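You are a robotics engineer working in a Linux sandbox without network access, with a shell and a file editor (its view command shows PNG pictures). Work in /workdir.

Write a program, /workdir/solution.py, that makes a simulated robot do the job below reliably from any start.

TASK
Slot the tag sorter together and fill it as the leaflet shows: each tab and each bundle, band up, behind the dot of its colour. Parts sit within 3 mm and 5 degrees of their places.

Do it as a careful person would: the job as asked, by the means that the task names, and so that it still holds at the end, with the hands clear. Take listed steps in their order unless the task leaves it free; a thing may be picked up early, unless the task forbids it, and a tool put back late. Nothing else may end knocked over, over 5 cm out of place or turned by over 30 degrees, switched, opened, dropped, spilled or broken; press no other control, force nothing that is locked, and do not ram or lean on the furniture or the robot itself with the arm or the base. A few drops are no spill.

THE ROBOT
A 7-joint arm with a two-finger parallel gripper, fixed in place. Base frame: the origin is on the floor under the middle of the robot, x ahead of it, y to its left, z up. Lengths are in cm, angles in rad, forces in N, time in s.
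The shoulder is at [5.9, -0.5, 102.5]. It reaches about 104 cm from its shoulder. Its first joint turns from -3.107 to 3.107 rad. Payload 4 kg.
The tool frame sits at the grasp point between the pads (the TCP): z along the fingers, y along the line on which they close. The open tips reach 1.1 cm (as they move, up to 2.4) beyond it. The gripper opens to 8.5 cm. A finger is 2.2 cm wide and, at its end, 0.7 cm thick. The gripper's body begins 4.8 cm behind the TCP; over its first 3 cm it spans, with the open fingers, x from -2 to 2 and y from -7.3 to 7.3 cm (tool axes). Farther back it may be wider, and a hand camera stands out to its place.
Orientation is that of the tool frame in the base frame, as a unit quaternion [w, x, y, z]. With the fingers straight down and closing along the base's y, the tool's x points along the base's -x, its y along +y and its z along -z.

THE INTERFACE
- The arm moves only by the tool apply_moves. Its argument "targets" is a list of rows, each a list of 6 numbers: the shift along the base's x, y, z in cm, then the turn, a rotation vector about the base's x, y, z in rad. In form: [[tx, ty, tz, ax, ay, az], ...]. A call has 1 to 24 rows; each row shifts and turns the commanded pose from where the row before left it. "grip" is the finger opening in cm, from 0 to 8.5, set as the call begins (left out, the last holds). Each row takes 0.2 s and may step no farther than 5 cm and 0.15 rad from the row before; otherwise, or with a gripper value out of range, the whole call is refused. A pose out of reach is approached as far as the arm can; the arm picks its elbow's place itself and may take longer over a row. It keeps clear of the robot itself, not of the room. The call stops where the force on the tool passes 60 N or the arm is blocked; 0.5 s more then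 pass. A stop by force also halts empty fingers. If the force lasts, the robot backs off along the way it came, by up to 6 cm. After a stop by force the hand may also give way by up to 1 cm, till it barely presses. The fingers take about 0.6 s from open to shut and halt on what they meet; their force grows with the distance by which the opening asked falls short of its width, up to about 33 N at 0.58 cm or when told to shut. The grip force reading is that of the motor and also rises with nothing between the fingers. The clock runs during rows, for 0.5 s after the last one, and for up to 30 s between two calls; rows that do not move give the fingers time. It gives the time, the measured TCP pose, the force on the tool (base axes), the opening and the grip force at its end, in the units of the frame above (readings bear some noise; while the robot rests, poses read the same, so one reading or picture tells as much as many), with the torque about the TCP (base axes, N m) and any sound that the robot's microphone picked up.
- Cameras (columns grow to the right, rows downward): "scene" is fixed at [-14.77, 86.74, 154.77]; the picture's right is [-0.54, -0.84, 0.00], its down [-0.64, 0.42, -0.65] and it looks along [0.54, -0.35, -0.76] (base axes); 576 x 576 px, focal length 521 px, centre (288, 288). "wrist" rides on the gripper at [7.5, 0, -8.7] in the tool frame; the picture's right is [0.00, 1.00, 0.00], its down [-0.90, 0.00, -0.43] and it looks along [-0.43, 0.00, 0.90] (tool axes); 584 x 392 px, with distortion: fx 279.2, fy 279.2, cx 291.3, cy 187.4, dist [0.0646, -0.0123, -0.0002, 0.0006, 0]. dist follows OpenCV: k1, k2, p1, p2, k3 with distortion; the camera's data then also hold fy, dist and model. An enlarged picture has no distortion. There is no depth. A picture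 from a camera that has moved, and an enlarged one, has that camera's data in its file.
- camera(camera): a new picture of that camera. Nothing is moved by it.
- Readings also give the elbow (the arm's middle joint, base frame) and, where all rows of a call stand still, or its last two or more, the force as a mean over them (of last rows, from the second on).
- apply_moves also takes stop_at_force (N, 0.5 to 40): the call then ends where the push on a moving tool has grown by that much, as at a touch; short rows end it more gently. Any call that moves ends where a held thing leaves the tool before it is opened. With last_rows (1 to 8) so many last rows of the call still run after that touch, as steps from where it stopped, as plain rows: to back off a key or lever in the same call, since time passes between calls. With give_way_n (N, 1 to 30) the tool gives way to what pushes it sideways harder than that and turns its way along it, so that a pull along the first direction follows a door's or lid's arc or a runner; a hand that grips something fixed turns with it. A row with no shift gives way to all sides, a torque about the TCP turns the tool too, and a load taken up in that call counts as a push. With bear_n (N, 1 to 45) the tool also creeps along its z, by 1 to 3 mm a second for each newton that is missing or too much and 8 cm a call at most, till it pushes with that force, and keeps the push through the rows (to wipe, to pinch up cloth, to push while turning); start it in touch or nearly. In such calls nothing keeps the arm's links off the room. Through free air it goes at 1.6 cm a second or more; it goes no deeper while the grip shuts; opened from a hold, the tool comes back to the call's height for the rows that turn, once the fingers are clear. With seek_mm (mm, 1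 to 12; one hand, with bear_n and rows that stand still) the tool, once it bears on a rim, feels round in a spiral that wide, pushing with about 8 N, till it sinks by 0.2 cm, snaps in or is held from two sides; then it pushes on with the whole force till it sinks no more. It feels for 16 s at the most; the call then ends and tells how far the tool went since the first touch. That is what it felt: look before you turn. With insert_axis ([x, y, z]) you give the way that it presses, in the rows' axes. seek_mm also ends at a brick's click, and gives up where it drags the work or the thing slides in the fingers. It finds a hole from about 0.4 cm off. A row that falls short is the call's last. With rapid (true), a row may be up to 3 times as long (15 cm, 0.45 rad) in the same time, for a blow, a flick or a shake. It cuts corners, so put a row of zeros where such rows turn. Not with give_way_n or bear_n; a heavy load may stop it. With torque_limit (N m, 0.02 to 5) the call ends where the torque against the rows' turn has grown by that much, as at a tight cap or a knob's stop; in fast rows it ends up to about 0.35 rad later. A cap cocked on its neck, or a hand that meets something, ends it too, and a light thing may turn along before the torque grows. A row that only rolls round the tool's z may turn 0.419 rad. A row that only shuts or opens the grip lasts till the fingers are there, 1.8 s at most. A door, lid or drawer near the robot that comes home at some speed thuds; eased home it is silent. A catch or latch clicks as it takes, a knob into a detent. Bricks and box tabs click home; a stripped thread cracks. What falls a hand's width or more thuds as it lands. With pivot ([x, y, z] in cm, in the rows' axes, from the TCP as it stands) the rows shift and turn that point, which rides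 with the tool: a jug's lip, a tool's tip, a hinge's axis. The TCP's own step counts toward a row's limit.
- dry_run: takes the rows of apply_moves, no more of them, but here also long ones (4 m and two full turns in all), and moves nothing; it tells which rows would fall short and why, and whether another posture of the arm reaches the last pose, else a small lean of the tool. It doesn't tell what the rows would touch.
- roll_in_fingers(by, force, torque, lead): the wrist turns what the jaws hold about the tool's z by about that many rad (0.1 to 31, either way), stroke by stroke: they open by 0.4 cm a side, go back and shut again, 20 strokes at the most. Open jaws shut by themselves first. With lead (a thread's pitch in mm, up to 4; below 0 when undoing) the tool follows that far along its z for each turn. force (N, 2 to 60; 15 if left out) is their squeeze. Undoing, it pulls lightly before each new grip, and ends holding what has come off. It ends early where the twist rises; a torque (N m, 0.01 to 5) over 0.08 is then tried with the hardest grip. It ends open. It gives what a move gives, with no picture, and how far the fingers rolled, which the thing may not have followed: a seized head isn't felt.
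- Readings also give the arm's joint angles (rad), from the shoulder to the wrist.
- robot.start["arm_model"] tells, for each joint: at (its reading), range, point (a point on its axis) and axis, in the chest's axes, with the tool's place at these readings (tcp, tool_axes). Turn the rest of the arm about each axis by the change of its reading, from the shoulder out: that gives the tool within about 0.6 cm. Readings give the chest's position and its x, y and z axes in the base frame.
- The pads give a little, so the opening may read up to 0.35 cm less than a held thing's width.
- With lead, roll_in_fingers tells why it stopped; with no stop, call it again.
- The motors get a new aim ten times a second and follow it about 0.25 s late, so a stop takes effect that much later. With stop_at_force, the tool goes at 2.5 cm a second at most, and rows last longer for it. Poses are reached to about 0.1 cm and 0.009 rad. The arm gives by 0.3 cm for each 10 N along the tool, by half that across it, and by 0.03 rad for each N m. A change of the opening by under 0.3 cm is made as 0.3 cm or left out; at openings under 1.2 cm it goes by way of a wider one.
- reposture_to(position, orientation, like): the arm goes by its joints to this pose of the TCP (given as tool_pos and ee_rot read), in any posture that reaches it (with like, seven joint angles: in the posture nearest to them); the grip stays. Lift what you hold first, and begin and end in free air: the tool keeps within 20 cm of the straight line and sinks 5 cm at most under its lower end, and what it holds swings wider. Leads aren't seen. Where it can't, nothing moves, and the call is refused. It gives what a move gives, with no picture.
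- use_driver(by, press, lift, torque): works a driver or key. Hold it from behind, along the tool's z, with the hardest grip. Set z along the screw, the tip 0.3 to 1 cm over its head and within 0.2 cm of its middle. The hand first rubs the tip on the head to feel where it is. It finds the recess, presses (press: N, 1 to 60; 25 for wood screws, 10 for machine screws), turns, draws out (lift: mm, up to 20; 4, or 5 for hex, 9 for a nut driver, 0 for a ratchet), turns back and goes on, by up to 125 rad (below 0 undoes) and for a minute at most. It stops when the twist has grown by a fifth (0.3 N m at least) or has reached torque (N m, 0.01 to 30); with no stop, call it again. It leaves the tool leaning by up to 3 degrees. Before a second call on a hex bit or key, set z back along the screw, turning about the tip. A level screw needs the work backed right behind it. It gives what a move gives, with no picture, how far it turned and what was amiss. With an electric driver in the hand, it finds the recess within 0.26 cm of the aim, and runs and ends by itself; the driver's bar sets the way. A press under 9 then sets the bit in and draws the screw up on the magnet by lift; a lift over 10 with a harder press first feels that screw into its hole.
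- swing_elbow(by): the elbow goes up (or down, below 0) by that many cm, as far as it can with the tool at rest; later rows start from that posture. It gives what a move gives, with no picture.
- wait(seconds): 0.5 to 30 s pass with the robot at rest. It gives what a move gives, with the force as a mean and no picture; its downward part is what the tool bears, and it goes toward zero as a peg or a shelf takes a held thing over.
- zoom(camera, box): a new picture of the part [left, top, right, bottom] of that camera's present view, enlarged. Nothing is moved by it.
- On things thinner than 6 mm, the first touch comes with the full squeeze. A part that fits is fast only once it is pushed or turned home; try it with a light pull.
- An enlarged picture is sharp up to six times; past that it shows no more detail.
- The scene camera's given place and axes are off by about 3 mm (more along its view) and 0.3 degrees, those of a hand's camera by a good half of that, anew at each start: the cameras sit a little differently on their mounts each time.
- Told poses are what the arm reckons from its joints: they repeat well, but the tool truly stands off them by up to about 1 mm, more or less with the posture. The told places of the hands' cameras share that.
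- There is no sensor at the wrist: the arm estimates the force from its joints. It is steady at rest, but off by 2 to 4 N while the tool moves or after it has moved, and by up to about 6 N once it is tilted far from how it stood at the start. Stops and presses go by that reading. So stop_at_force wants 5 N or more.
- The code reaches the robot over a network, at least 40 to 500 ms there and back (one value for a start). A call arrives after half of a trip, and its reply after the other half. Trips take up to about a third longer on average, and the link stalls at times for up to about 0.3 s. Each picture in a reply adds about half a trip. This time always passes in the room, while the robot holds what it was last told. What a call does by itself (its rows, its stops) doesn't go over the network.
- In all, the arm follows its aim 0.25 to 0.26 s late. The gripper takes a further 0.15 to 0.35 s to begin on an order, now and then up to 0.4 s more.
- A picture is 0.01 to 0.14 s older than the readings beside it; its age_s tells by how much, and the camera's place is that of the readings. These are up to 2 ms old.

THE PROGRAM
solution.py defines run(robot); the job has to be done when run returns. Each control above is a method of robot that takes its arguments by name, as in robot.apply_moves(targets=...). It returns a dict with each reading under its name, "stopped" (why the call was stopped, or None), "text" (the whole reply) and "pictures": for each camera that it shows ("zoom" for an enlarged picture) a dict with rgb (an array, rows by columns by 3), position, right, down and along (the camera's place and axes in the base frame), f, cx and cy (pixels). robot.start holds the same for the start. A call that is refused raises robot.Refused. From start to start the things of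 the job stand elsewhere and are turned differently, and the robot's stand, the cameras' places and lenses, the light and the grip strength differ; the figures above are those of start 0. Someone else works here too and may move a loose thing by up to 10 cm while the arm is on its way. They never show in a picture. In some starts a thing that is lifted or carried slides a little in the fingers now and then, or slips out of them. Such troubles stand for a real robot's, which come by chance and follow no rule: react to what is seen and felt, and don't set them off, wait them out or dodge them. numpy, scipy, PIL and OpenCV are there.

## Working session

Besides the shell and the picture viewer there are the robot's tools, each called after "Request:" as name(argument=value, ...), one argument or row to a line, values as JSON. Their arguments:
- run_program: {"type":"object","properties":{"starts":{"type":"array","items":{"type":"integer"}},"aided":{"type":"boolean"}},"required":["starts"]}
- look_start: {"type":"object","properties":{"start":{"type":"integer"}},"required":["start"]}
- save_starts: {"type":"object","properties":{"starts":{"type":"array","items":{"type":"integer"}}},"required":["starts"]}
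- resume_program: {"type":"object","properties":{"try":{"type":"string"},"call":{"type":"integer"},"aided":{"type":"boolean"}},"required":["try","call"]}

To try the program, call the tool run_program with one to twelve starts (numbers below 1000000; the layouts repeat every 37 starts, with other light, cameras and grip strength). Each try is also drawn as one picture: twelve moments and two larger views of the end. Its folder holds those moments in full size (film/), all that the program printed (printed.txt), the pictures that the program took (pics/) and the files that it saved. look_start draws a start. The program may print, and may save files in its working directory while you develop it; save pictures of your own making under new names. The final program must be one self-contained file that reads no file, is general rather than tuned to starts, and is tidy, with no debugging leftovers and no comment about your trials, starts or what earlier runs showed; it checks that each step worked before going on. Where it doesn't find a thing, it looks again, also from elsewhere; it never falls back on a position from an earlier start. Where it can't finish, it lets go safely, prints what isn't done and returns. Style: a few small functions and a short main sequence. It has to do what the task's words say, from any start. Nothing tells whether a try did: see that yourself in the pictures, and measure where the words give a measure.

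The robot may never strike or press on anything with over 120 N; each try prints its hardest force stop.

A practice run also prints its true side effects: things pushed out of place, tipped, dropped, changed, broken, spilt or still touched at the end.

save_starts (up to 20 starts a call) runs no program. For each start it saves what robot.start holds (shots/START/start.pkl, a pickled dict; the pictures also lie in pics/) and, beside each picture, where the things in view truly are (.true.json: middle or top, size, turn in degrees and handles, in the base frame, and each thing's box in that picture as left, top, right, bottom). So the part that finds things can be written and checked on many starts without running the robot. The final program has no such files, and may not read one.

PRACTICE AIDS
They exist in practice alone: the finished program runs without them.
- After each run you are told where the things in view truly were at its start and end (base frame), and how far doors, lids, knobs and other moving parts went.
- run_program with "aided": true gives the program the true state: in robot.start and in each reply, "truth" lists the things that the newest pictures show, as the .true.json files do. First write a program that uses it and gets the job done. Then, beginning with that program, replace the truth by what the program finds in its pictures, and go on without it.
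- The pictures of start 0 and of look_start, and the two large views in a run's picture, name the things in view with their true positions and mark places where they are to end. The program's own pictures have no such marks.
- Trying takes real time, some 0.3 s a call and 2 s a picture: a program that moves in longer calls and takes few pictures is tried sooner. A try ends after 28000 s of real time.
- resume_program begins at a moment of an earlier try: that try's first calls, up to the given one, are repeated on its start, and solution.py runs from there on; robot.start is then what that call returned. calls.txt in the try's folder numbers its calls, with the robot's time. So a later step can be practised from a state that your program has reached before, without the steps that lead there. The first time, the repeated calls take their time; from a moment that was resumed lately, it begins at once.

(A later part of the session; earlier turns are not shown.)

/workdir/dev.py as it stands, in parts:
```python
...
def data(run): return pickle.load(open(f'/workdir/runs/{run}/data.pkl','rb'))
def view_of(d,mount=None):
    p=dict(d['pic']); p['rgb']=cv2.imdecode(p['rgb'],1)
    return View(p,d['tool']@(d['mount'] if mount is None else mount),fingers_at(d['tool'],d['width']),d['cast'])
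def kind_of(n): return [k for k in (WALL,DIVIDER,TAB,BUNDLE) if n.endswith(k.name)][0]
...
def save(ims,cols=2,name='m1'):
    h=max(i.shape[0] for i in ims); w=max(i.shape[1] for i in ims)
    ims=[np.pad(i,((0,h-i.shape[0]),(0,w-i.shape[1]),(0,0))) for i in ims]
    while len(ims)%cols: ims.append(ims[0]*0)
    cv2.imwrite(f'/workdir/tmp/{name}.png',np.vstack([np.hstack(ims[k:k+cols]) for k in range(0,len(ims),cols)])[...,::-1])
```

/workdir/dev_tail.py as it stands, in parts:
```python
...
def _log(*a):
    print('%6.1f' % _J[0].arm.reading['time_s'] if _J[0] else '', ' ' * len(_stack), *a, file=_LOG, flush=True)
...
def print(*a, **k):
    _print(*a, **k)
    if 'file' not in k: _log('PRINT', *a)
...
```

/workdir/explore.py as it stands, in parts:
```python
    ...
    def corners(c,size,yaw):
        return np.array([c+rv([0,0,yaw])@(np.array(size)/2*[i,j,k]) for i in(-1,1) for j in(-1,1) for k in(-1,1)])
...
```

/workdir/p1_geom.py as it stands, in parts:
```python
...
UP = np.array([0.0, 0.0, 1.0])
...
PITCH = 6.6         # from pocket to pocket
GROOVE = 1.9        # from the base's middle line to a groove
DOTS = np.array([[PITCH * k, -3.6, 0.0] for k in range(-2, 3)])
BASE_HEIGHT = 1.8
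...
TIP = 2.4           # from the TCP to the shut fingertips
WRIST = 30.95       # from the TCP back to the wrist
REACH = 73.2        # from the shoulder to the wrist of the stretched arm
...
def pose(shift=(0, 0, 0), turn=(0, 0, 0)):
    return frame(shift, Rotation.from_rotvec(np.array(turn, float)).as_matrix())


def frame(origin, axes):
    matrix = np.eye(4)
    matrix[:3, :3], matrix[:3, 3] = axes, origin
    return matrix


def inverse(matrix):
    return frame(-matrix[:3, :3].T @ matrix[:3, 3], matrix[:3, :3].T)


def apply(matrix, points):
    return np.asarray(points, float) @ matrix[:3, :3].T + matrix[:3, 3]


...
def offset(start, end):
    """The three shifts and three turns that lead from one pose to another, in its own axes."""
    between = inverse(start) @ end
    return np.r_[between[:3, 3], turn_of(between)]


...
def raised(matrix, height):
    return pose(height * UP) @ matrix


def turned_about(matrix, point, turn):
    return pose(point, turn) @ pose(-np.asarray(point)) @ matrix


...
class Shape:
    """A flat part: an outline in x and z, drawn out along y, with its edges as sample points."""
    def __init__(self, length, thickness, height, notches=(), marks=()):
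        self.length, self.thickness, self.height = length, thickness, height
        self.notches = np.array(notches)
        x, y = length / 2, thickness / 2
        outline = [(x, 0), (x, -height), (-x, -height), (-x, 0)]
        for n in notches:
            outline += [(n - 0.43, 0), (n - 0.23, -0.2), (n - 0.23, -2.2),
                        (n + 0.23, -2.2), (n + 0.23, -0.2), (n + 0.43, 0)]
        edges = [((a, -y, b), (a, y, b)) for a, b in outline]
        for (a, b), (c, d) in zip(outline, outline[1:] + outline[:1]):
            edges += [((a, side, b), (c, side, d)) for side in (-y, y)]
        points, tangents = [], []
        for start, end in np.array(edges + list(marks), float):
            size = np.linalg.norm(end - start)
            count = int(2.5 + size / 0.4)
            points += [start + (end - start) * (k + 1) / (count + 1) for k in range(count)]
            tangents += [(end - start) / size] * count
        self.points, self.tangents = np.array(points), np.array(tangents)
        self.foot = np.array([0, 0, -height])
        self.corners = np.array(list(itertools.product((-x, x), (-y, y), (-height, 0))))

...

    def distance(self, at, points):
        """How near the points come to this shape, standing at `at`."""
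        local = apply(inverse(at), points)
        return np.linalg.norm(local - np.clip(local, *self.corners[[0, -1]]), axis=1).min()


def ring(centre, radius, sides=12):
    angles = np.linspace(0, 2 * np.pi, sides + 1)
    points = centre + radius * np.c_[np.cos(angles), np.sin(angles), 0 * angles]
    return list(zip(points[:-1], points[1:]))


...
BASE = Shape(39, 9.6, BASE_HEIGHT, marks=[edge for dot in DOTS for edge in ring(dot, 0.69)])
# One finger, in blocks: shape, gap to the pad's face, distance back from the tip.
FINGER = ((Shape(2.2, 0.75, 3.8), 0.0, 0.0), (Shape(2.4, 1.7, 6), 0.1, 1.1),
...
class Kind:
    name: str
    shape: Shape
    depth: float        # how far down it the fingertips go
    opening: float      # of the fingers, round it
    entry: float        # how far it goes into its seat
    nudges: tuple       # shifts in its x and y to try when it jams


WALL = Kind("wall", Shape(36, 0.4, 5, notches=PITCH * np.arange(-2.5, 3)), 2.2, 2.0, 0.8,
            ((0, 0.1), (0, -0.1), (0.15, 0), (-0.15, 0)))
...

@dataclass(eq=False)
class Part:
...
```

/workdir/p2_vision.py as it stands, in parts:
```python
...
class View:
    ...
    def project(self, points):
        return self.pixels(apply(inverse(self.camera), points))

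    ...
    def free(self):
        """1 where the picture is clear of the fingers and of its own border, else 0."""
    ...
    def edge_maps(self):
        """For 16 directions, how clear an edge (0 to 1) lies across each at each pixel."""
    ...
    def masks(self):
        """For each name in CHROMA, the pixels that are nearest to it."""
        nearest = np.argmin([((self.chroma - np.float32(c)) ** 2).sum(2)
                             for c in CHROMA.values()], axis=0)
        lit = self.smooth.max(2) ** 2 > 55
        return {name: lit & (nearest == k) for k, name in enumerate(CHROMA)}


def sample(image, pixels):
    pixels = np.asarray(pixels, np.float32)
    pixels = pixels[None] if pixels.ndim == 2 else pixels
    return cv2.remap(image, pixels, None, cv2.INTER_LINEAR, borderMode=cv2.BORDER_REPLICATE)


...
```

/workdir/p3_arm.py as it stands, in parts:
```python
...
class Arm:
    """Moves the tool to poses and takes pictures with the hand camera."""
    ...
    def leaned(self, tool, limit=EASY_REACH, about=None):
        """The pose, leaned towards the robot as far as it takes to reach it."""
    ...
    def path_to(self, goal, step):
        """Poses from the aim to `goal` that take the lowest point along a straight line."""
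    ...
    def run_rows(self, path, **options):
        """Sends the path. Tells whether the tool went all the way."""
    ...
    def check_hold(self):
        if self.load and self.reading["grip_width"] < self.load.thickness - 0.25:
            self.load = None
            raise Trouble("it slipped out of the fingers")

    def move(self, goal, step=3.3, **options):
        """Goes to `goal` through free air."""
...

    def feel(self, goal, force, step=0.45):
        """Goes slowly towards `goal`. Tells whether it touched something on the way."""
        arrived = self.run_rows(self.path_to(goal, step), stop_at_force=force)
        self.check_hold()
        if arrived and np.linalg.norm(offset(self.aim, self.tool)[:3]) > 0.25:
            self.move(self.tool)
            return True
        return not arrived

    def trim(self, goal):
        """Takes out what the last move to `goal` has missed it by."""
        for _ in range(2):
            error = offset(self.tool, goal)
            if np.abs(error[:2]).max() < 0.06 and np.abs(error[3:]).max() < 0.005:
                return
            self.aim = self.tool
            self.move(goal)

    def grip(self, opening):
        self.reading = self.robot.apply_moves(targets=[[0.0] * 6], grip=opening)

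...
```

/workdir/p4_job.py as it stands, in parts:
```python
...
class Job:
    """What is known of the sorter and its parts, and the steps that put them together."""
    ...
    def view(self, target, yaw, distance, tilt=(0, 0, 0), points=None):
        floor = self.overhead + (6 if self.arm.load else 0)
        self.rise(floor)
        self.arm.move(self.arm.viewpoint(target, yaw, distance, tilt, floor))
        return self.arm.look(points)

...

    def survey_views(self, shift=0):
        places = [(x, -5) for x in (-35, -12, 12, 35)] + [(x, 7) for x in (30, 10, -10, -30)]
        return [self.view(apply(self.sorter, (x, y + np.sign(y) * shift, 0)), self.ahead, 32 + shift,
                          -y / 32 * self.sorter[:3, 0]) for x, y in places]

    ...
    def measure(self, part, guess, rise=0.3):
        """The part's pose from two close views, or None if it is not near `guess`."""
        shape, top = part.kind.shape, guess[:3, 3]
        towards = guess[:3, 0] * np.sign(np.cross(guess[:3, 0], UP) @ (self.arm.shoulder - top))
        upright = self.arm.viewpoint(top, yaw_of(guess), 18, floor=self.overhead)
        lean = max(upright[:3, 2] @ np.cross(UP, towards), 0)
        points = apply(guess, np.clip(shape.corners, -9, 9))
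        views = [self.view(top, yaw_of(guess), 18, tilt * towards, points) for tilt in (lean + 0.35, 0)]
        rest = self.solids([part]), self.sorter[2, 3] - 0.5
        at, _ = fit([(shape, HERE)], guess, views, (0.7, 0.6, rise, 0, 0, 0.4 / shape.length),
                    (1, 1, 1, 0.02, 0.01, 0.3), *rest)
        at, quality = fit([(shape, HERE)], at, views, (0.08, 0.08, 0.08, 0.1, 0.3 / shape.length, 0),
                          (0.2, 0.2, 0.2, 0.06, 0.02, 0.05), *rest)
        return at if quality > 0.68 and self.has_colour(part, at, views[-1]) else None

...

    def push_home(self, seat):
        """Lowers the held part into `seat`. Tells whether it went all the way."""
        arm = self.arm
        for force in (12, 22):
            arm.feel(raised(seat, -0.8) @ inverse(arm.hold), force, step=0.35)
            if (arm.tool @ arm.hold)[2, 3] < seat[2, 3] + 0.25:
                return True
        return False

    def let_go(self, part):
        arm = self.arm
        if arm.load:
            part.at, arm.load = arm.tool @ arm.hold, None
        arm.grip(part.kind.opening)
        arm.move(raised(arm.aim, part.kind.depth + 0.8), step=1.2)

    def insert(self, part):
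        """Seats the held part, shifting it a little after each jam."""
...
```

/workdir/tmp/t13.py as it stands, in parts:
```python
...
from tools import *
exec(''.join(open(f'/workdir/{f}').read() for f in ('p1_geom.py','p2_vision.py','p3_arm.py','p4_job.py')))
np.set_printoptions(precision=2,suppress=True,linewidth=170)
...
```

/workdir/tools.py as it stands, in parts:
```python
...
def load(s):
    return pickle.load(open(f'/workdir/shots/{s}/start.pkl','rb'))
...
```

View /workdir/tmp/m1.png

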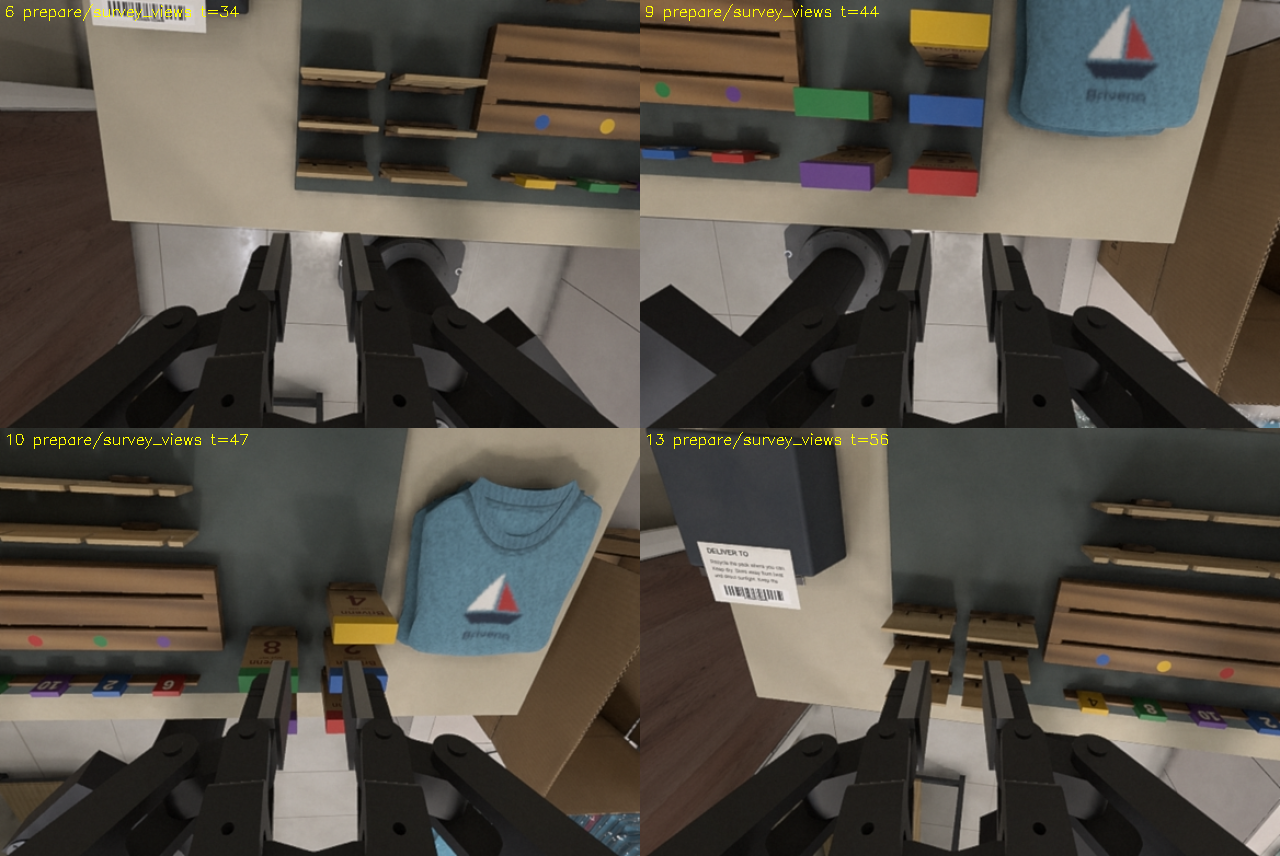

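```bash
cd /workdir; python3 - <<'E'
s=open('p4_job.py').read()
s=s.replace('''                    (1, 1, 1, 0.02, 0.01, 0.3), *rest)''','''                    (1, 1, 1, 0.02, 0.002, 0.3), *rest)''')
s=s.replace('''(0.08, 0.08, 0.08, 0.1, 0.3 / shape.length, 0),
                          (0.2, 0.2, 0.2, 0.06, 0.02, 0.05), *rest)''','''(0.08, 0.08, 0.08, 0.1, 0.016, 0),
                          (0.2, 0.2, 0.2, 0.06, shape.length / 4000, 0.05), *rest)''')
old=s[s.index("    def push_home"):s.index("    def let_go")]
new='''    def push_home(self, seat):
        """Lowers the held part into `seat`, rubbing it lengthwise if an end rides up.

        Tells whether it went all the way.
        """
        arm = self.arm
        for rub, slack in ((0, 0.15), (0.25, 0.3)):
            if rub:
                pressed = raised(arm.tool @ arm.hold, -0.5)
                arm.follow([pressed @ pose((x, 0, 0)) @ inverse(arm.hold)
                            for x in rub * np.sin(np.arange(17) * np.pi / 8)], 30)
            arm.feel(raised(seat, -0.8) @ inverse(arm.hold), 12, step=0.35)
            if (arm.tool @ arm.hold)[2, 3] < seat[2, 3] + slack:
                return True
        return False

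'''
s=s.replace(old,new)
s=s.replace('''    def survey_views(self, shift=0):''','''    def views_round(self, point):
        """Views of a place from above and from all sides."""
        azimuth = self.arm.azimuth(point)
        axes = pose(turn=azimuth * UP)[:3, :3]
        return [self.view(point, azimuth + turn, 27, axes @ (across, along, 0)) for turn, across, along in
                ((-1, 0.4, -0.1), (-1, 0.2, -0.5), (0, 0, -0.25), (1, -0.2, -0.5), (1, -0.4, -0.1), (0, 0, 0.25))]

    def survey_views(self, shift=0):''')
open('p4_job.py','w').write(s)
s=open('p3_arm.py').read()
old=s[s.index("    def feel("):s.index("    def trim(")]
new='''    def follow(self, path, force):
        """Goes slowly along `path`. Tells whether it touched something on the way."""
        arrived = self.run_rows([self.aim, *path], stop_at_force=force)
        self.check_hold()
        if arrived and np.linalg.norm(offset(self.aim, self.tool)[:3]) > 0.25:
            self.move(self.tool)
            return True
        return not arrived

    def feel(self, goal, force, step=0.45):
        return self.follow(self.path_to(goal, step)[1:], force)

'''
s=s.replace(old,new)
open('p3_arm.py','w').write(s)
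E
cat > dev_drop.py <<'E'

# ======================= DEV: injected drops
_P = dict(wall=0.0, divider=0.34, tab=0.4, bundle=0.4); _COLLECT = True
_rng = [None]; _dropped = set(); _carry = Job.carry
def _c(self, part, goal):
    arm = self.arm
    if _rng[0] is None: _rng[0] = np.random.default_rng(int(abs(self.sorter[0, 3] * 1e6)) % 100000)
    rng = _rng[0]
    if part in _dropped or _stack[-1] != 'install' or rng.random() > _P[part.kind.name]: return _carry(self, part, goal)
    _dropped.add(part); moves = []; move = Arm.move; aim = arm.aim
    def fake(s, g, **k): moves.extend(s.path_to(g, 0.5)[1:]); s.aim = g
    Arm.move = fake; _carry(self, part, goal); Arm.move = move; arm.aim = aim
    up = sum(np.linalg.norm((m - aim)[:2, 3]) < 0.3 for m in moves)
    n = min(int(rng.uniform(0.6 * up, up + 24)), len(moves) - 1)
    if n > up: arm.move(moves[up])
    t = moves[n]; t = arm.leaned(turned_about(t, apply(t, arm.lowest), (*rng.normal(0, 0.08, 2), 0)), REACH)
    arm.move(t); _log('DROP', part, 'at', offset(self.sorter, arm.tool @ arm.hold)[:3])
    arm.grip(part.kind.shape.thickness + 1.2); arm.run_rows(arm.path_to(moves[min(n + 8, len(moves) - 1)], 3.3), grip=0); arm.grip(0)
    if _COLLECT:
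        arm.load = None; p = apply(t, TIP * UP); p[2] = self.sorter[2, 3]
        part.at = None; _stack.append('lost:' + str(part)); self.views_round(p); _stack.pop(); _D[-1]['point'] = p
        part.seated = True; part.place = raised(part.place, -60); raise _Skip()
    arm.check_hold()
Job.carry = _c
class _Skip(Exception): pass
_install = Job.install
def _in(self, part):
    try: _install(self, part)
    except _Skip: pass
Job.install = _in
if _COLLECT: Job.inspect_all = lambda self: None
E
cat > build.sh <<'E'
#!/bin/sh
cd /workdir
cat p1_geom.py p2_vision.py p3_arm.py p4_job.py > solution.py
[ -n "$1" ] && cat dev_tail.py >> solution.py
[ "$1" = drop ] && cat dev_drop.py >> solution.py
python3 -c "import ast;ast.parse(open('solution.py').read())" && wc -l solution.py
E
./build.sh drop
python3 - <<'E'
exec(open('/workdir/dev.py').read())
import glob
for r in sorted(glob.glob('/workdir/runs/01[56]*')):
    D=pickle.load(open(r+'/data.pkl','rb')); w=np.array([apply(d['tool'],-WRIST*UP)-(5.87,-.52,102.5) for d in D])
    print(r[-8:],'%.0f %.0f'%(np.linalg.norm(w[:,:2],axis=1).min(),np.linalg.norm(w,axis=1).min()),end=' | ')
E
```

```text
1134 solution.py
_start10 29 33 | 5_start2 24 29 | 5_start8 39 42 | 5_start9 31 42 | 6_start1 39 42 | _start11 34 38 | _start12 24 29 | _start13 29 33 | _start15 24 29 | 6_start3 29 33 | 6_start4 39 42 | 6_start5 29 33 | 6_start6 35 39 | 6_start7 29 33 | 
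```

Request:
run_program(
  starts=[17,18,19,20,21,22],
  aided=true,
)

```text
start 17: the program ran to its end; ended at 503 s after 312 calls; force stops 0; side effects: none; picture: runs/017_start17/film.png
truly, at the start (base frame, cm): long wall middle [47.0, 44.9, 77.1], turned -45.0 degrees; long wall middle [49.9, 47.7, 77.1], turned -45.0 degrees; divider middle [17.1, 50.1, 77.4], turned -45.0 degrees; divider middle [11.0, 56.2, 77.4], turned -45.0 degrees; divider middle [20.2, 53.2, 77.4], turned -45.0 degrees; divider middle [14.1, 59.3, 77.4], turned -45.0 degrees; divider middle [23.3, 56.3, 77.4], turned -45.0 degrees; divider middle [17.2, 62.4, 77.4], turned -45.0 degrees; blue size tab middle [38.8, 30.9, 76.2], turned 20.0 degrees; blue tag bundle middle [62.5, 12.6, 79.1], turned -45.0 degrees; yellow size tab middle [25.5, 41.7, 76.6], turned -45.0 degrees; yellow tag bundle middle [66.5, 16.5, 79.1], turned -45.0 degrees; red size tab middle [43.8, 23.3, 76.6], turned -45.0 degrees; red tag bundle middle [58.5, 8.6, 79.1], turned -45.0 degrees; green size tab middle [30.1, 37.1, 76.6], turned -45.0 degrees; green tag bundle middle [56.4, 18.7, 79.1], turned -45.0 degrees
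truly, at the end (base frame, cm): long wall middle [40.1, 38.0, 78.1], turned -45.0 degrees; long wall middle [42.8, 40.7, 78.1], turned -45.0 degrees; divider middle [20.6, 52.0, 77.4], turned -45.0 degrees; divider middle [17.5, 46.2, 75.4], turned -14.0 degrees; divider middle [20.3, 53.5, 77.4], turned -45.0 degrees; divider middle [48.4, 32.3, 79.2], turned -135.0 degrees; divider middle [23.4, 56.5, 77.4], turned -45.0 degrees; divider middle [53.1, 27.6, 79.2], turned -135.0 degrees; blue size tab middle [38.8, 31.0, 76.2], turned 20.0 degrees; blue tag bundle middle [62.5, 12.6, 79.1], turned -45.0 degrees; yellow size tab middle [25.5, 41.8, 76.6], turned -45.0 degrees; yellow tag bundle middle [66.5, 16.6, 79.1], turned -45.0 degrees; red size tab middle [43.9, 23.4, 76.6], turned -45.0 degrees; red tag bundle middle [58.6, 8.7, 79.1], turned -45.0 degrees; green size tab middle [30.1, 37.2, 76.6], turned -45.0 degrees; green tag bundle middle [56.5, 18.7, 79.1], turned -45.0 degrees
divider: the fingers did not close on its faces
divider: the fingers did not close on its faces
divider: the fingers did not close on its faces
divider: the fingers did not close on its faces
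divider: the fingers did not close on its faces
Stopped: gave up on the divider
Not in place: divider, blue tab, yellow tab, red tab, green tab, purple tab, blue bundle, yellow bundle, red bundle, green bundle, purple bundle

start 18: the program ran to its end; ended at 544 s after 380 calls; force stops 0; side effects: none; picture: runs/017_start18/film.png
truly, at the start (base frame, cm): long wall middle [47.0, 59.0, 77.1], turned -45.0 degrees; long wall middle [49.9, 61.9, 77.1], turned -45.0 degrees; divider middle [17.1, 64.2, 77.4], turned -45.0 degrees; divider middle [11.0, 70.4, 77.4], turned -45.0 degrees; divider middle [20.2, 67.3, 77.4], turned -45.0 degrees; divider middle [14.1, 73.5, 77.4], turned -45.0 degrees; divider middle [23.3, 70.4, 77.4], turned -45.0 degrees; divider middle [17.2, 76.6, 77.4], turned -45.0 degrees; blue size tab middle [37.7, 42.5, 76.2], turned 130.0 degrees; blue tag bundle middle [62.5, 26.7, 79.1], turned -45.0 degrees; yellow size tab middle [25.5, 55.9, 76.6], turned -45.0 degrees; yellow tag bundle middle [66.5, 30.7, 79.1], turned -45.0 degrees; red size tab middle [43.8, 37.5, 76.6], turned -45.0 degrees; red tag bundle middle [58.5, 22.8, 79.1], turned -45.0 degrees; green size tab middle [30.1, 51.3, 76.6], turned -45.0 degrees; green tag bundle middle [56.4, 32.8, 79.1], turned -45.0 degrees
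truly, at the end (base frame, cm): long wall middle [40.0, 52.1, 78.1], turned -45.0 degrees; long wall middle [42.7, 54.8, 78.1], turned -45.0 degrees; divider middle [29.7, 65.1, 79.2], turned -135.0 degrees; divider middle [8.4, 68.3, 75.1], turned -45.0 degrees; divider middle [34.4, 60.5, 79.2], turned -135.0 degrees; divider middle [43.7, 51.1, 79.2], turned -135.0 degrees; divider middle [39.1, 55.8, 79.2], turned -135.0 degrees; divider middle [48.4, 46.4, 79.2], turned -135.0 degrees; blue size tab middle [37.7, 42.5, 76.2], turned 130.0 degrees; blue tag bundle middle [62.5, 26.7, 79.1], turned -45.0 degrees; yellow size tab middle [25.5, 55.9, 76.6], turned -45.0 degrees; yellow tag bundle middle [66.5, 30.7, 79.1], turned -45.0 degrees; red size tab middle [43.8, 37.5, 76.6], turned -45.0 degrees; red tag bundle middle [58.6, 22.8, 79.1], turned -45.0 degrees; green size tab middle [30.1, 51.3, 76.6], turned -45.0 degrees; green tag bundle middle [56.4, 32.8, 79.1], turned -45.0 degrees
divider: it slipped out of the fingers
divider: the fingers did not close on its faces
divider: the fingers did not close on its faces
divider: the fingers did not close on its faces
divider: the fingers did not close on its faces
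divider: the fingers did not close on its faces
Stopped: gave up on the divider
Not in place: divider, blue tab, yellow tab, red tab, green tab, purple tab, blue bundle, yellow bundle, red bundle, green bundle, purple bundle

start 19: the program ran to its end; ended at 718 s after 514 calls; force stops 0; side effects: none; picture: runs/017_start19/film.png
truly, at the start (base frame, cm): long wall middle [50.6, 41.4, 77.1], turned -45.0 degrees; long wall middle [53.4, 44.2, 77.1], turned -45.0 degrees; divider middle [20.6, 46.5, 77.4], turned -45.0 degrees; divider middle [14.5, 52.7, 77.4], turned -45.0 degrees; divider middle [23.8, 49.6, 77.4], turned -45.0 degrees; divider middle [17.6, 55.8, 77.4], turned -45.0 degrees; divider middle [26.9, 52.8, 77.4], turned -45.0 degrees; divider middle [20.7, 58.9, 77.4], turned -45.0 degrees; blue size tab middle [42.8, 24.4, 76.6], turned -45.0 degrees; blue tag bundle middle [66.0, 9.1, 79.1], turned -45.0 degrees; yellow size tab middle [29.0, 38.2, 76.6], turned -45.0 degrees; yellow tag bundle middle [70.0, 13.0, 79.1], turned -45.0 degrees; red size tab middle [47.4, 19.8, 76.6], turned -45.0 degrees; red tag bundle middle [62.1, 5.1, 79.1], turned -45.0 degrees; green size tab middle [36.4, 32.5, 76.2], turned 137.0 degrees; green tag bundle middle [60.0, 15.1, 79.1], turned -45.0 degrees
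truly, at the end (base frame, cm): long wall middle [43.6, 34.4, 78.1], turned -45.0 degrees; long wall middle [46.3, 37.1, 78.1], turned -45.0 degrees; divider middle [26.3, 48.7, 76.0], turned -135.0 degrees; divider middle [42.6, 38.1, 79.2], turned -135.0 degrees; divider middle [37.9, 42.7, 79.2], turned -135.0 degrees; divider middle [52.0, 28.7, 79.2], turned -135.0 degrees; divider middle [47.3, 33.4, 79.2], turned -135.0 degrees; divider middle [31.5, 54.7, 75.7], turned -48.0 degrees; blue size tab middle [34.2, 43.8, 80.8], turned -45.0 degrees; blue tag bundle middle [35.6, 45.1, 80.9], turned -45.0 degrees; yellow size tab middle [38.9, 39.1, 80.8], turned -45.0 degrees; yellow tag bundle middle [40.2, 40.3, 80.9], turned -45.0 degrees; red size tab middle [43.6, 34.4, 80.8], turned -45.0 degrees; red tag bundle middle [45.0, 35.7, 80.9], turned -45.0 degrees; green size tab middle [48.4, 29.7, 80.8], turned 135.0 degrees; green tag bundle middle [49.6, 31.1, 80.9], turned -46.0 degrees
The sorter is built and filled.

start 20: the program ran to its end; ended at 760 s after 547 calls; force stops 0; side effects: none; picture: runs/017_start20/film.png
truly, at the start (base frame, cm): long wall middle [39.9, 59.1, 77.1], turned -45.0 degrees; long wall middle [42.8, 61.9, 77.1], turned -45.0 degrees; divider middle [10.0, 64.2, 77.4], turned -45.0 degrees; divider middle [3.9, 70.4, 77.4], turned -45.0 degrees; divider middle [13.1, 67.3, 77.4], turned -45.0 degrees; divider middle [7.0, 73.5, 77.4], turned -45.0 degrees; divider middle [16.2, 70.4, 77.4], turned -45.0 degrees; divider middle [10.1, 76.6, 77.4], turned -45.0 degrees; blue size tab middle [34.4, 42.2, 76.2], turned -165.0 degrees; blue tag bundle middle [55.4, 26.7, 79.1], turned -45.0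 degrees; yellow size tab middle [18.2, 58.0, 76.2], turned 167.0 degrees; yellow tag bundle middle [59.4, 30.7, 79.1], turned -45.0 degrees; red size tab middle [36.8, 37.5, 76.6], turned -45.0 degrees; red tag bundle middle [51.5, 22.8, 79.1], turned -45.0 degrees; green size tab middle [23.0, 51.3, 76.6], turned -45.0 degrees; green tag bundle middle [49.3, 32.8, 79.1], turned -45.0 degrees
truly, at the end (base frame, cm): long wall middle [32.9, 52.1, 78.1], turned -45.0 degrees; long wall middle [35.6, 54.8, 78.1], turned -45.0 degrees; divider middle [22.6, 65.1, 79.2], turned -135.0 degrees; divider middle [9.8, 64.9, 76.0], turned -49.0 degrees; divider middle [27.3, 60.4, 79.2], turned -135.0 degrees; divider middle [41.3, 46.5, 79.2], turned -135.0 degrees; divider middle [28.4, 66.5, 76.8], turned -53.0 degrees; divider middle [13.0, 72.4, 76.0], turned -140.0 degrees; blue size tab middle [32.6, 45.2, 75.0], turned -170.0 degrees; blue tag bundle middle [24.9, 62.7, 80.9], turned -45.0 degrees; yellow size tab middle [28.3, 56.7, 80.8], turned 135.0 degrees; yellow tag bundle middle [58.4, 31.6, 79.1], turned -45.0 degrees; red size tab middle [32.9, 52.1, 80.8], turned -45.0 degrees; red tag bundle middle [34.3, 53.5, 80.9], turned -45.0 degrees; green size tab middle [37.6, 47.4, 80.8], turned -45.0 degrees; green tag bundle middle [49.3, 32.8, 79.1], turned -45.0 degrees
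The sorter is built and filled.

start 21: the program ran to its end; ended at 775 s after 584 calls; force stops 0; side effects: none; picture: runs/017_start21/film.png
truly, at the start (base frame, cm): long wall middle [47.0, 44.9, 77.1], turned -45.0 degrees; long wall middle [49.8, 47.7, 77.1], turned -45.0 degrees; divider middle [17.1, 50.1, 77.4], turned -45.0 degrees; divider middle [10.9, 56.2, 77.4], turned -45.0 degrees; divider middle [20.2, 53.2, 77.4], turned -45.0 degrees; divider middle [14.1, 59.3, 77.4], turned -45.0 degrees; divider middle [23.3, 56.3, 77.4], turned -45.0 degrees; divider middle [17.2, 62.4, 77.4], turned -45.0 degrees; blue size tab middle [39.2, 27.9, 76.6], turned -45.0 degrees; blue tag bundle middle [62.5, 12.6, 79.1], turned -45.0 degrees; yellow size tab middle [25.4, 41.7, 76.6], turned -45.0 degrees; yellow tag bundle middle [66.5, 16.6, 79.1], turned -45.0 degrees; red size tab middle [43.8, 23.3, 76.6], turned -45.0 degrees; red tag bundle middle [58.5, 8.6, 79.1], turned -45.0 degrees; green size tab middle [30.0, 37.1, 76.6], turned -45.0 degrees; green tag bundle middle [56.4, 18.7, 79.1], turned -45.0 degrees
truly, at the end (base frame, cm): long wall middle [40.0, 38.0, 78.1], turned -45.0 degrees; long wall middle [42.7, 40.7, 78.1], turned -45.0 degrees; divider middle [29.7, 51.0, 79.2], turned -135.0 degrees; divider middle [18.6, 55.3, 76.0], turned -47.0 degrees; divider middle [34.4, 46.4, 79.2], turned -135.0 degrees; divider middle [6.9, 68.4, 76.8], turned 126.0 degrees; divider middle [43.7, 37.0, 79.2], turned -135.0 degrees; divider middle [22.6, 56.8, 78.6], turned -58.0 degrees; blue size tab middle [30.7, 47.3, 80.8], turned -45.0 degrees; blue tag bundle middle [32.1, 48.6, 80.9], turned -45.0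 degrees; yellow size tab middle [29.7, 42.0, 76.2], turned -46.0 degrees; yellow tag bundle middle [36.7, 44.0, 80.9], turned -45.0 degrees; red size tab middle [40.0, 38.0, 80.8], turned -45.0 degrees; red tag bundle middle [41.4, 39.4, 80.9], turned -45.0 degrees; green size tab middle [44.7, 33.4, 80.8], turned -45.0 degrees; green tag bundle middle [53.8, 15.6, 77.2], turned -35.0 degrees
The sorter is built and filled.

start 22: the program ran to its end; ended at 953 s after 632 calls; force stops 0; side effects: none; picture: runs/017_start22/film.png
truly, at the start (base frame, cm): long wall middle [43.5, 55.5, 77.1], turned -45.0 degrees; long wall middle [46.3, 58.3, 77.1], turned -45.0 degrees; divider middle [13.6, 60.7, 77.4], turned -45.0 degrees; divider middle [7.4, 66.8, 77.4], turned -45.0 degrees; divider middle [16.7, 63.8, 77.4], turned -45.0 degrees; divider middle [10.5, 69.9, 77.4], turned -45.0 degrees; divider middle [19.8, 66.9, 77.4], turned -45.0 degrees; divider middle [13.6, 73.0, 77.4], turned -45.0 degrees; blue size tab middle [35.7, 38.5, 76.6], turned -45.0 degrees; blue tag bundle middle [59.0, 23.2, 79.1], turned -45.0 degrees; yellow size tab middle [21.9, 55.2, 76.2], turned -55.0 degrees; yellow tag bundle middle [62.9, 27.2, 79.1], turned -45.0 degrees; red size tab middle [40.3, 33.9, 76.6], turned -45.0 degrees; red tag bundle middle [55.0, 19.2, 79.1], turned -45.0 degrees; green size tab middle [29.6, 47.2, 76.2], turned -148.0 degrees; green tag bundle middle [52.9, 29.3, 79.1], turned -45.0 degrees
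truly, at the end (base frame, cm): long wall middle [36.5, 48.6, 78.1], turned -45.0 degrees; long wall middle [39.2, 51.3, 78.1], turned -45.0 degrees; divider middle [26.2, 61.6, 79.2], turned -135.0 degrees; divider middle [15.5, 62.3, 78.1], turned -71.0 degrees; divider middle [30.9, 56.9, 79.2], turned -135.0 degrees; divider middle [44.9, 42.9, 79.2], turned -135.0 degrees; divider middle [40.2, 47.6, 79.2], turned -135.0 degrees; divider middle [22.5, 69.2, 75.5], turned -61.0 degrees; blue size tab middle [27.1, 58.0, 80.8], turned -45.0 degrees; blue tag bundle middle [28.5, 59.3, 80.9], turned -45.0 degrees; yellow size tab middle [23.8, 54.8, 76.2], turned -54.0 degrees; yellow tag bundle middle [62.9, 27.1, 79.1], turned -45.0 degrees; red size tab middle [36.9, 44.9, 78.0], turned -46.0 degrees; red tag bundle middle [50.3, 27.7, 79.1], turned -43.0 degrees; green size tab middle [41.1, 43.9, 80.8], turned -45.0 degrees; green tag bundle middle [52.9, 29.3, 79.1], turned -45.0 degrees
red bundle: it slipped out of the fingers
red bundle: the fingers met something on their way round it
green bundle: the fingers met something on their way round it
green bundle: the fingers met something on their way round it
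red bundle: the fingers met something on their way round it
red bundle: the fingers met something on their way round it
green bundle: the fingers met something on their way round it
green bundle: the fingers met something on their way round it
red bundle: the fingers met something on their way round it
Stopped: gave up on the red bundle
Not in place: red bundle, green bundle
```

```bash
cd /workdir; cat > tmp/d4.py <<'E'
exec(open('dev.py').read())
import glob
ims=[];cases=[]
for r in sorted(glob.glob('runs/017*')):
    D=pickle.load(open(r+'/data.pkl','rb'))
    for i,d in enumerate(D):
        if 'point' in d:
            name=d['tag'].split('lost:')[1]; cases.append((r[5:],i,name))
            im=cv2.imdecode(D[i-3]['pic']['rgb'],1)[:290,110:480].copy(); im=cv2.resize(im,None,fx=.7,fy=.7,interpolation=cv2.INTER_AREA)
            cv2.putText(im,f"{len(cases)-1} {r[-2:]} {name}",(3,13),0,.45,(255,255,0),1); ims.append(im)
pickle.dump(cases,open('tmp/cases.pkl','wb')); save(ims,5)
E
python3 tmp/d4.py; grep -h "did not close" -B6 runs/017_start18/log.txt | head -16 | cut -c1-150
```

```text
 388.0   SURVEY_VIEWS
 419.4   found NO divider blu(5.1,-10.3,1.4) yel(-12.9,-9.6,1.7) red(13.0,-9.5,1.8) gre(-6.4,-9.6,1.7) pur(0.0,-9.6,1.8) blu(33.8,-3.9,7.2) yel(33.8,1
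 419.4   SURVEY_VIEWS
 452.8   found div(-27.1,-9.5,3.8) blu(5.2,-10.4,1.4) yel(-12.9,-9.6,1.7) red(13.1,-9.6,1.8) gre(-6.4,-9.6,1.8) pur(0.1,-9.6,1.8) blu(33.8,-3.9,7.2) y
 464.8    fit measure pic 71 [-0.65  0.49 -0.12  0.15  0.   -0.03] q 0.68
 464.8    fit measure pic 71 [ 0.    0.01  0.02  1.95 -0.    0.04] q 0.70
 471.9   PRINT divider: the fingers did not close on its faces
 474.7  INSTALL divider
 482.2    fit measure pic 73 [-0.09  0.05 -0.1  -0.73  0.   -0.09] q 0.69
 482.2    fit measure pic 73 [-0.    0.    0.   -0.24  0.01 -0.09] q 0.76
 489.7   PRINT divider: the fingers did not close on its faces
 492.4  INSTALL divider
 499.7    fit measure pic 75 [-0.02  0.03  0.06 -0.22 -0.    0.13] q 0.73
 499.7    fit measure pic 75 [-0.    0.    0.   -0.05 -0.   -0.01] q 0.79
 506.4   PRINT divider: the fingers did not close on its faces
 509.0  INSTALL divider
```

View /workdir/tmp/m1.png

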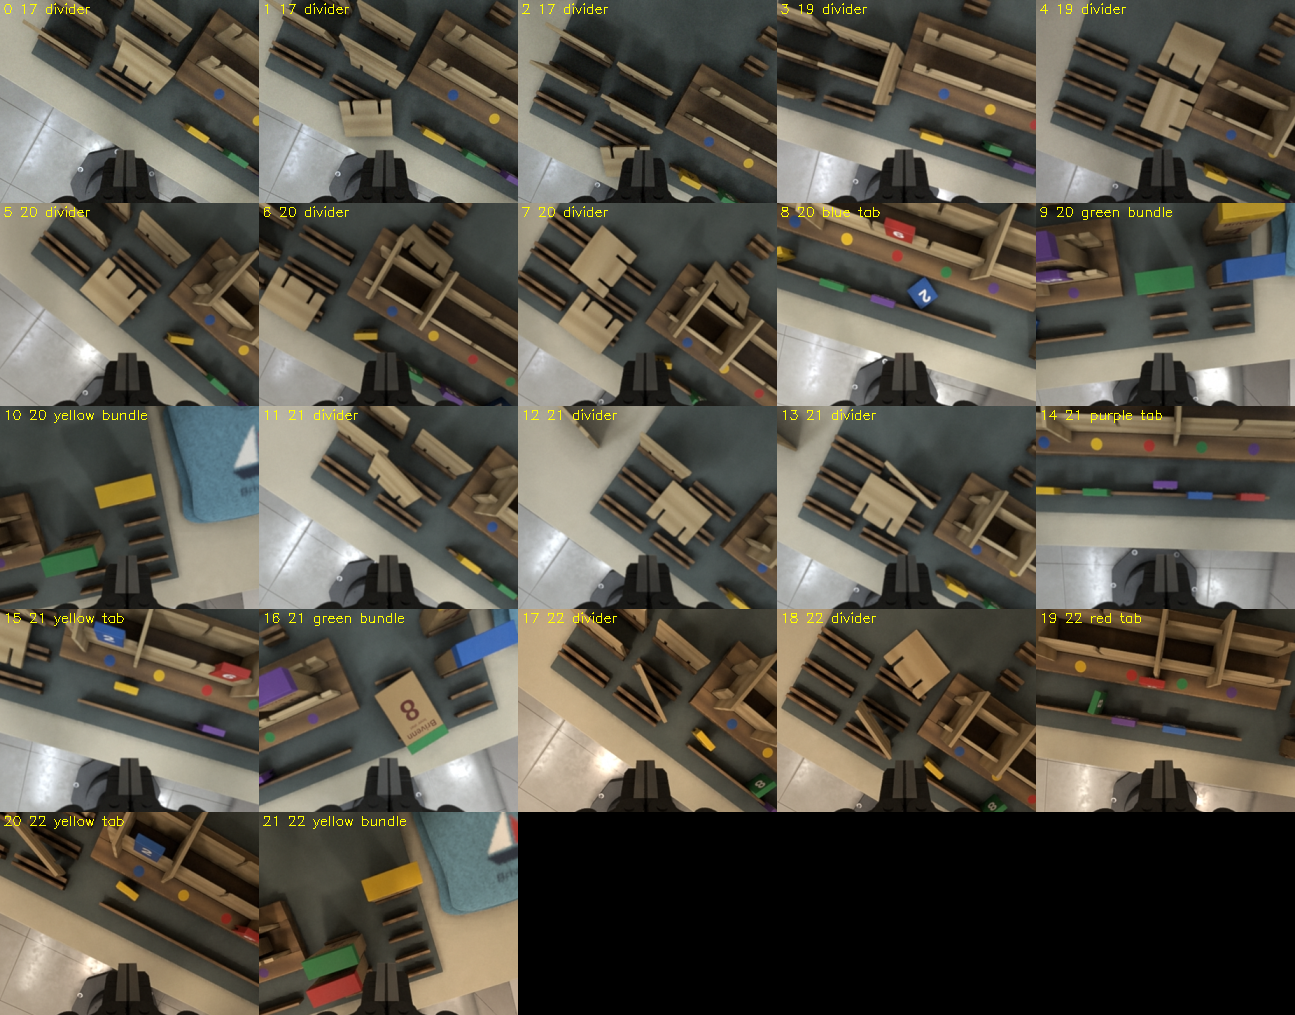

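```bash
cd /workdir; python3 - <<'E'
s=open('p1_geom.py').read()
old=s[s.index("def ring("):s.index("# One finger")]
new='''def polyline(points):
    return list(zip(points[:-1], points[1:]))


def ring(centre, radius):
    angles = np.linspace(0, 2 * np.pi, 13)
    return polyline(centre + radius * np.c_[np.cos(angles), np.sin(angles), 0 * angles])


BASE = Shape(39, 9.6, BASE_HEIGHT, marks=[edge for dot in DOTS for edge in ring(dot, 0.69)])
'''
s=s.replace(old,new)
old=s[s.index("WALL = Kind("):s.index("@dataclass(eq=False)")]
new='''SLOT = np.array([(-0.23, 0), (-0.23, 1), (0.23, 1), (0.23, 0)])
DIVIDER_SLOTS = [edge for x in (-GROOVE, GROOVE) for y in (-0.2, 0.2)
                 for edge in polyline([(x + a, y, 2.15 * b - 5.6) for a, b in SLOT])]
TAB_SLOT = polyline([(x, x / 1.5 * a, 1.4 * b - 3.2) for x in (-1.5, 1.5) for a, b in SLOT]
                    + [(-1.5, 0.23, -3.2)])
BAND = polyline([(2.75 * a, b, -1.5) for a, b in ((1, 1), (1, -1), (-1, -1), (-1, 1), (1, 1))])

WALL = Kind("wall", Shape(36, 0.4, 5, notches=PITCH * np.arange(-2.5, 3)), 0, 2.2, 2.0, 0.8,
            ((0, 0.1), (0, -0.1), (0.15, 0), (-0.15, 0)))
DIVIDER = Kind("divider", Shape(7, 0.4, 5.6, marks=DIVIDER_SLOTS), 0, 1.9, 2.0, 4.2,
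               ((0.12, 0), (-0.12, 0), (0.24, 0.1), (-0.24, -0.1), (0, 0.2), (0, -0.2)))
TAB = Kind("tab", Shape(3, 0.84, 3.2, marks=TAB_SLOT), 3.3, 1.25, 2.2, 1.4,
           ((0, 0.1), (0, -0.1), (0, 0.2), (0, -0.2)))
BUNDLE = Kind("bundle", Shape(5.5, 2, 9, marks=BAND), 1.5, 2.2, 3.4, 6.0,
              ((0.25, 0), (-0.25, 0), (0, 0.3), (0, -0.3)))


'''
s=s.replace(old,new)
s=s.replace('''    depth: float        # how far down it the''','''    coloured: float     # how far down from its top it is coloured
    depth: float        # how far down it the''')
s=s.replace('''    def distance(self, at, points):
        """How near the points come to this shape, standing at `at`."""
        local = apply(inverse(at), points)
        return np.linalg.norm(local - np.clip(local, *self.corners[[0, -1]]), axis=1).min()
''','''    def gaps(self, at, points):
        """How far each point is from this shape, standing at `at`; below zero inside it."""
        beyond = np.abs(apply(inverse(at), points) - self.foot / 2) - self.half
        return np.linalg.norm(np.maximum(beyond, 0), axis=-1) + np.minimum(beyond.max(-1), 0)

    def distance(self, at, points):
        return self.gaps(at, points).min()
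''')
s=s.replace('''        self.foot = np.array([0, 0, -height])
''','''        self.foot, self.half = np.array([0, 0, -height]), np.array([x, y, height / 2])
''')
open('p1_geom.py','w').write(s)
E
cat > tmp/hunt.py <<'E'
def evidence(views, colour, corner, size, solids):
    """For each cell of a box in space: how far the views agree on an edge, wood or `colour` there."""
    grid = corner + CELL * np.indices(size).transpose(1, 2, 3, 0).reshape(-1, size[2], 3)
    total = 0
    for view in views:
        wood = view.masks["wood"] | view.masks["pale"]
        layers = np.dstack([view.edge_maps.max(0), wood, view.masks.get(colour, wood), wood | True])
        layers = cv2.dilate(np.float32(layers), np.ones((3, 3))) * view.free[..., None]
        total = total + sample(layers, view.project(grid))
    edges, wood, coloured = (total[..., k] / np.maximum(total[..., 3], 3) for k in range(3))
    gaps = np.min([shape.gaps(at, grid) for shape, at in solids if shape.distance(at,grid[::97,::9])<3] + [grid[..., 2] - corner[2]-0.3], axis=0)
    return [v.reshape(size) for v in (edges, wood, coloured, gaps)]
CELL=0.2
from scipy import ndimage
def guesses(kind, colour, views, centre, solids, rng, keep=25):
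    shape=kind.shape
    size=(130,130,56); corner=centre-(13,13,BASE_HEIGHT+0.5)
    edges,wood,coloured,gaps=evidence(views,colour,corner,size,solids)
    lines=(edges>THR)&(gaps>0.25)
    near=np.exp(-ndimage.distance_transform_edt(~lines)*CELL/0.35)
    inside=np.minimum(gaps+0.1,0)*4
    vol=np.float32([near+inside, wood**3+inside, coloured**3+inside])
    vol[:,[0,-1]]=vol[:,:,[0,-1]]=vol[:,:,:,-1]=0
    rim=shape.points[::max(1,len(shape.points)//48)]
    body=rng.uniform(-.9,.9,(32,3))*shape.half+shape.foot/2
    pts=np.vstack([rim,body])-shape.foot/2
    layer=np.r_[np.zeros(len(rim),int),1+(body[:,2]>-kind.coloured)]
    weight=1/np.bincount(layer)[layer]
    def score(p,R):
        idx=np.clip((p[:,None]+np.float32(pts/CELL)@np.float32(R.as_matrix()).transpose(0,2,1)+.5).astype(np.int32),0,np.array(size)-1)
        return vol[layer,idx[...,0],idx[...,1],idx[...,2]]@weight
    lead=vol[2 if kind is TAB else 1]
    seeds=np.argwhere((lead>0.6)&(gaps>0.1))
    if not len(seeds): return []
    n=40000
    p=np.float32(seeds[rng.integers(len(seeds),size=n)]); R=Rotation.from_quat(rng.normal(size=(n,4))); s=score(p,R)
    for k in range(120):
        sig=rng.choice([1,.4,.15],(len(p),1))
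        p2=np.float32(p+rng.normal(size=p.shape)*sig*1.0/CELL); R2=Rotation.from_rotvec(rng.normal(size=p.shape)*sig*0.35)*R; s2=score(p2,R2)
        b=s2>s; p[b]=p2[b]; R=Rotation.from_quat(np.where(b[:,None],R2.as_quat(),R.as_quat())); s=np.maximum(s,s2)
        o=np.argsort(-s)[:max(int(len(s)*.93),1500)]; p,R,s=p[o],R[o],s[o]
    out=[]
    for pi,Ri,si in zip(p,R.as_matrix(),s):
        at=frame(corner+CELL*pi,Ri)@pose(-shape.foot/2)
        if all(shape.gaps(o,apply(at,shape.corners)).max()>0.6 for _,o in out): out.append((si,at))
        if len(out)>=keep: break
    return out
THR=0.5
E
cat > tmp/d5.py <<'E'
exec(open('dev.py').read()); exec(open('tmp/hunt.py').read())
cases=pickle.load(open('tmp/cases.pkl','rb')); cache={}
def case(k):
    r,i,name=cases[k]
    if r not in cache: cache.clear(); cache[r]=data(r)
    D=cache[r]; d=D[i]; views=[view_of(x) for x in D[i-5:i+1]]; kind=kind_of(name); colour=name.split()[0] if ' ' in name else ''
    solids=[(BASE,d['sorter'])]+[(kind_of(n).shape,at) for n,at,se in d['parts'] if at is not None]
    T=[np.array(x['centre']) for x in d['truth'] if x['name'].endswith(kind.name) and x['name'].startswith(colour)]
    T=[t for t in T if min(sh.distance(at,[t]) for sh,at in solids)>0]
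    return kind,colour,views,d['point'],solids,T
if __name__=='__main__':
  for k in map(int,sys.argv[1:]):
    kind,colour,views,c,solids,T=case(k); t=time.time()
    G=guesses(kind,colour,views,c,solids,np.random.default_rng(0))
    e=np.array([min([np.linalg.norm(apply(at,kind.shape.foot/2)-t_) for t_ in T]+[99]) for _,at in G])
    print(k,cases[k][2],'%.0fs'%(time.time()-t),np.array([s for s,_ in G[:4]]),'err',e[:6],'first ok',np.flatnonzero(e<.5)[:1],flush=True)
E
python3 tmp/d5.py $(seq 0 21)
```

```text
0 divider 5s [2. 2. 2. 2.] err [1.41 1.4  1.05 1.2  1.95 1.01] first ok []
1 divider 5s [2. 2. 2. 2.] err [0.61 1.19 0.84 0.34 0.5  0.62] first ok [3]
2 divider 4s [2. 2. 2. 2.] err [0.55 0.62 0.49 0.91 0.89 0.78] first ok [2]
3 divider 5s [2. 2. 2. 2.] err [0.79 0.95 0.9  0.66 3.69 0.93] first ok [11]
4 divider 4s [2. 2. 2. 2.] err [0.19 0.98 0.42 0.99 0.38 0.82] first ok [0]
5 divider 4s [2. 2. 2. 2.] err [0.31 0.34 0.59 0.37 0.33 0.79] first ok [0]
6 divider 4s [2.   1.99 1.99 1.97] err [ 0.55  0.68  0.27  0.62  0.76 12.19] first ok [2]
7 divider 4s [2. 2. 2. 2.] err [0.65 0.76 0.45 0.24 0.26 0.2 ] first ok [2]
8 blue tab 4s [1.77 1.77 1.76 1.75] err [0.49 0.67 0.83 0.86 0.7  0.54] first ok [0]
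9 green bundle 5s [2.31 2.3  2.28 2.28] err [0.96 0.37 0.96 0.79 0.9  1.09] first ok [1]
10 yellow bundle 4s [2.24 2.22 2.21 2.21] err [0.22 0.91 0.72 1.29 0.42 0.81] first ok [0]
11 divider 4s [2.   2.   1.99 1.98] err [ 0.65  0.9   0.59  0.47 11.25  0.61] first ok [3]
12 divider 4s [2. 2. 2. 2.] err [0.44 0.3  0.78 0.39 0.65 0.54] first ok [0]
13 divider 4s [2. 2. 2. 2.] err [0.66 0.27 0.29 2.02 0.54 0.39] first ok [1]
14 purple tab 4s [1.91 1.9  1.9  1.9 ] err [99 99 99 99 99 99] first ok []
15 yellow tab 4s [2.   2.   2.   1.99] err [0.65 0.69 0.92 0.92 0.62 0.68] first ok [6]
16 green bundle 4s [2.99 2.99 2.99 2.99] err [0.69 0.77 0.21 0.36 0.12 0.33] first ok [2]
17 divider 5s [2. 2. 2. 2.] err [0.74 0.38 1.05 0.29 0.82 0.64] first ok [1]
18 divider 4s [2. 2. 2. 2.] err [0.74 0.46 0.57 0.38 0.51 0.21] first ok [1]
19 red tab 4s [1.91 1.89 1.85 1.84] err [0.77 0.89 0.39 0.62 0.62 1.19] first ok [2]
20 yellow tab 4s [2.   2.   2.   1.99] err [1.01 0.93 0.57 0.46 0.76 0.8 ] first ok [3]
21 yellow bundle 4s [2.35 2.34 2.34 2.32] err [0.88 0.63 0.23 0.67 0.67 0.74] first ok [2]
```

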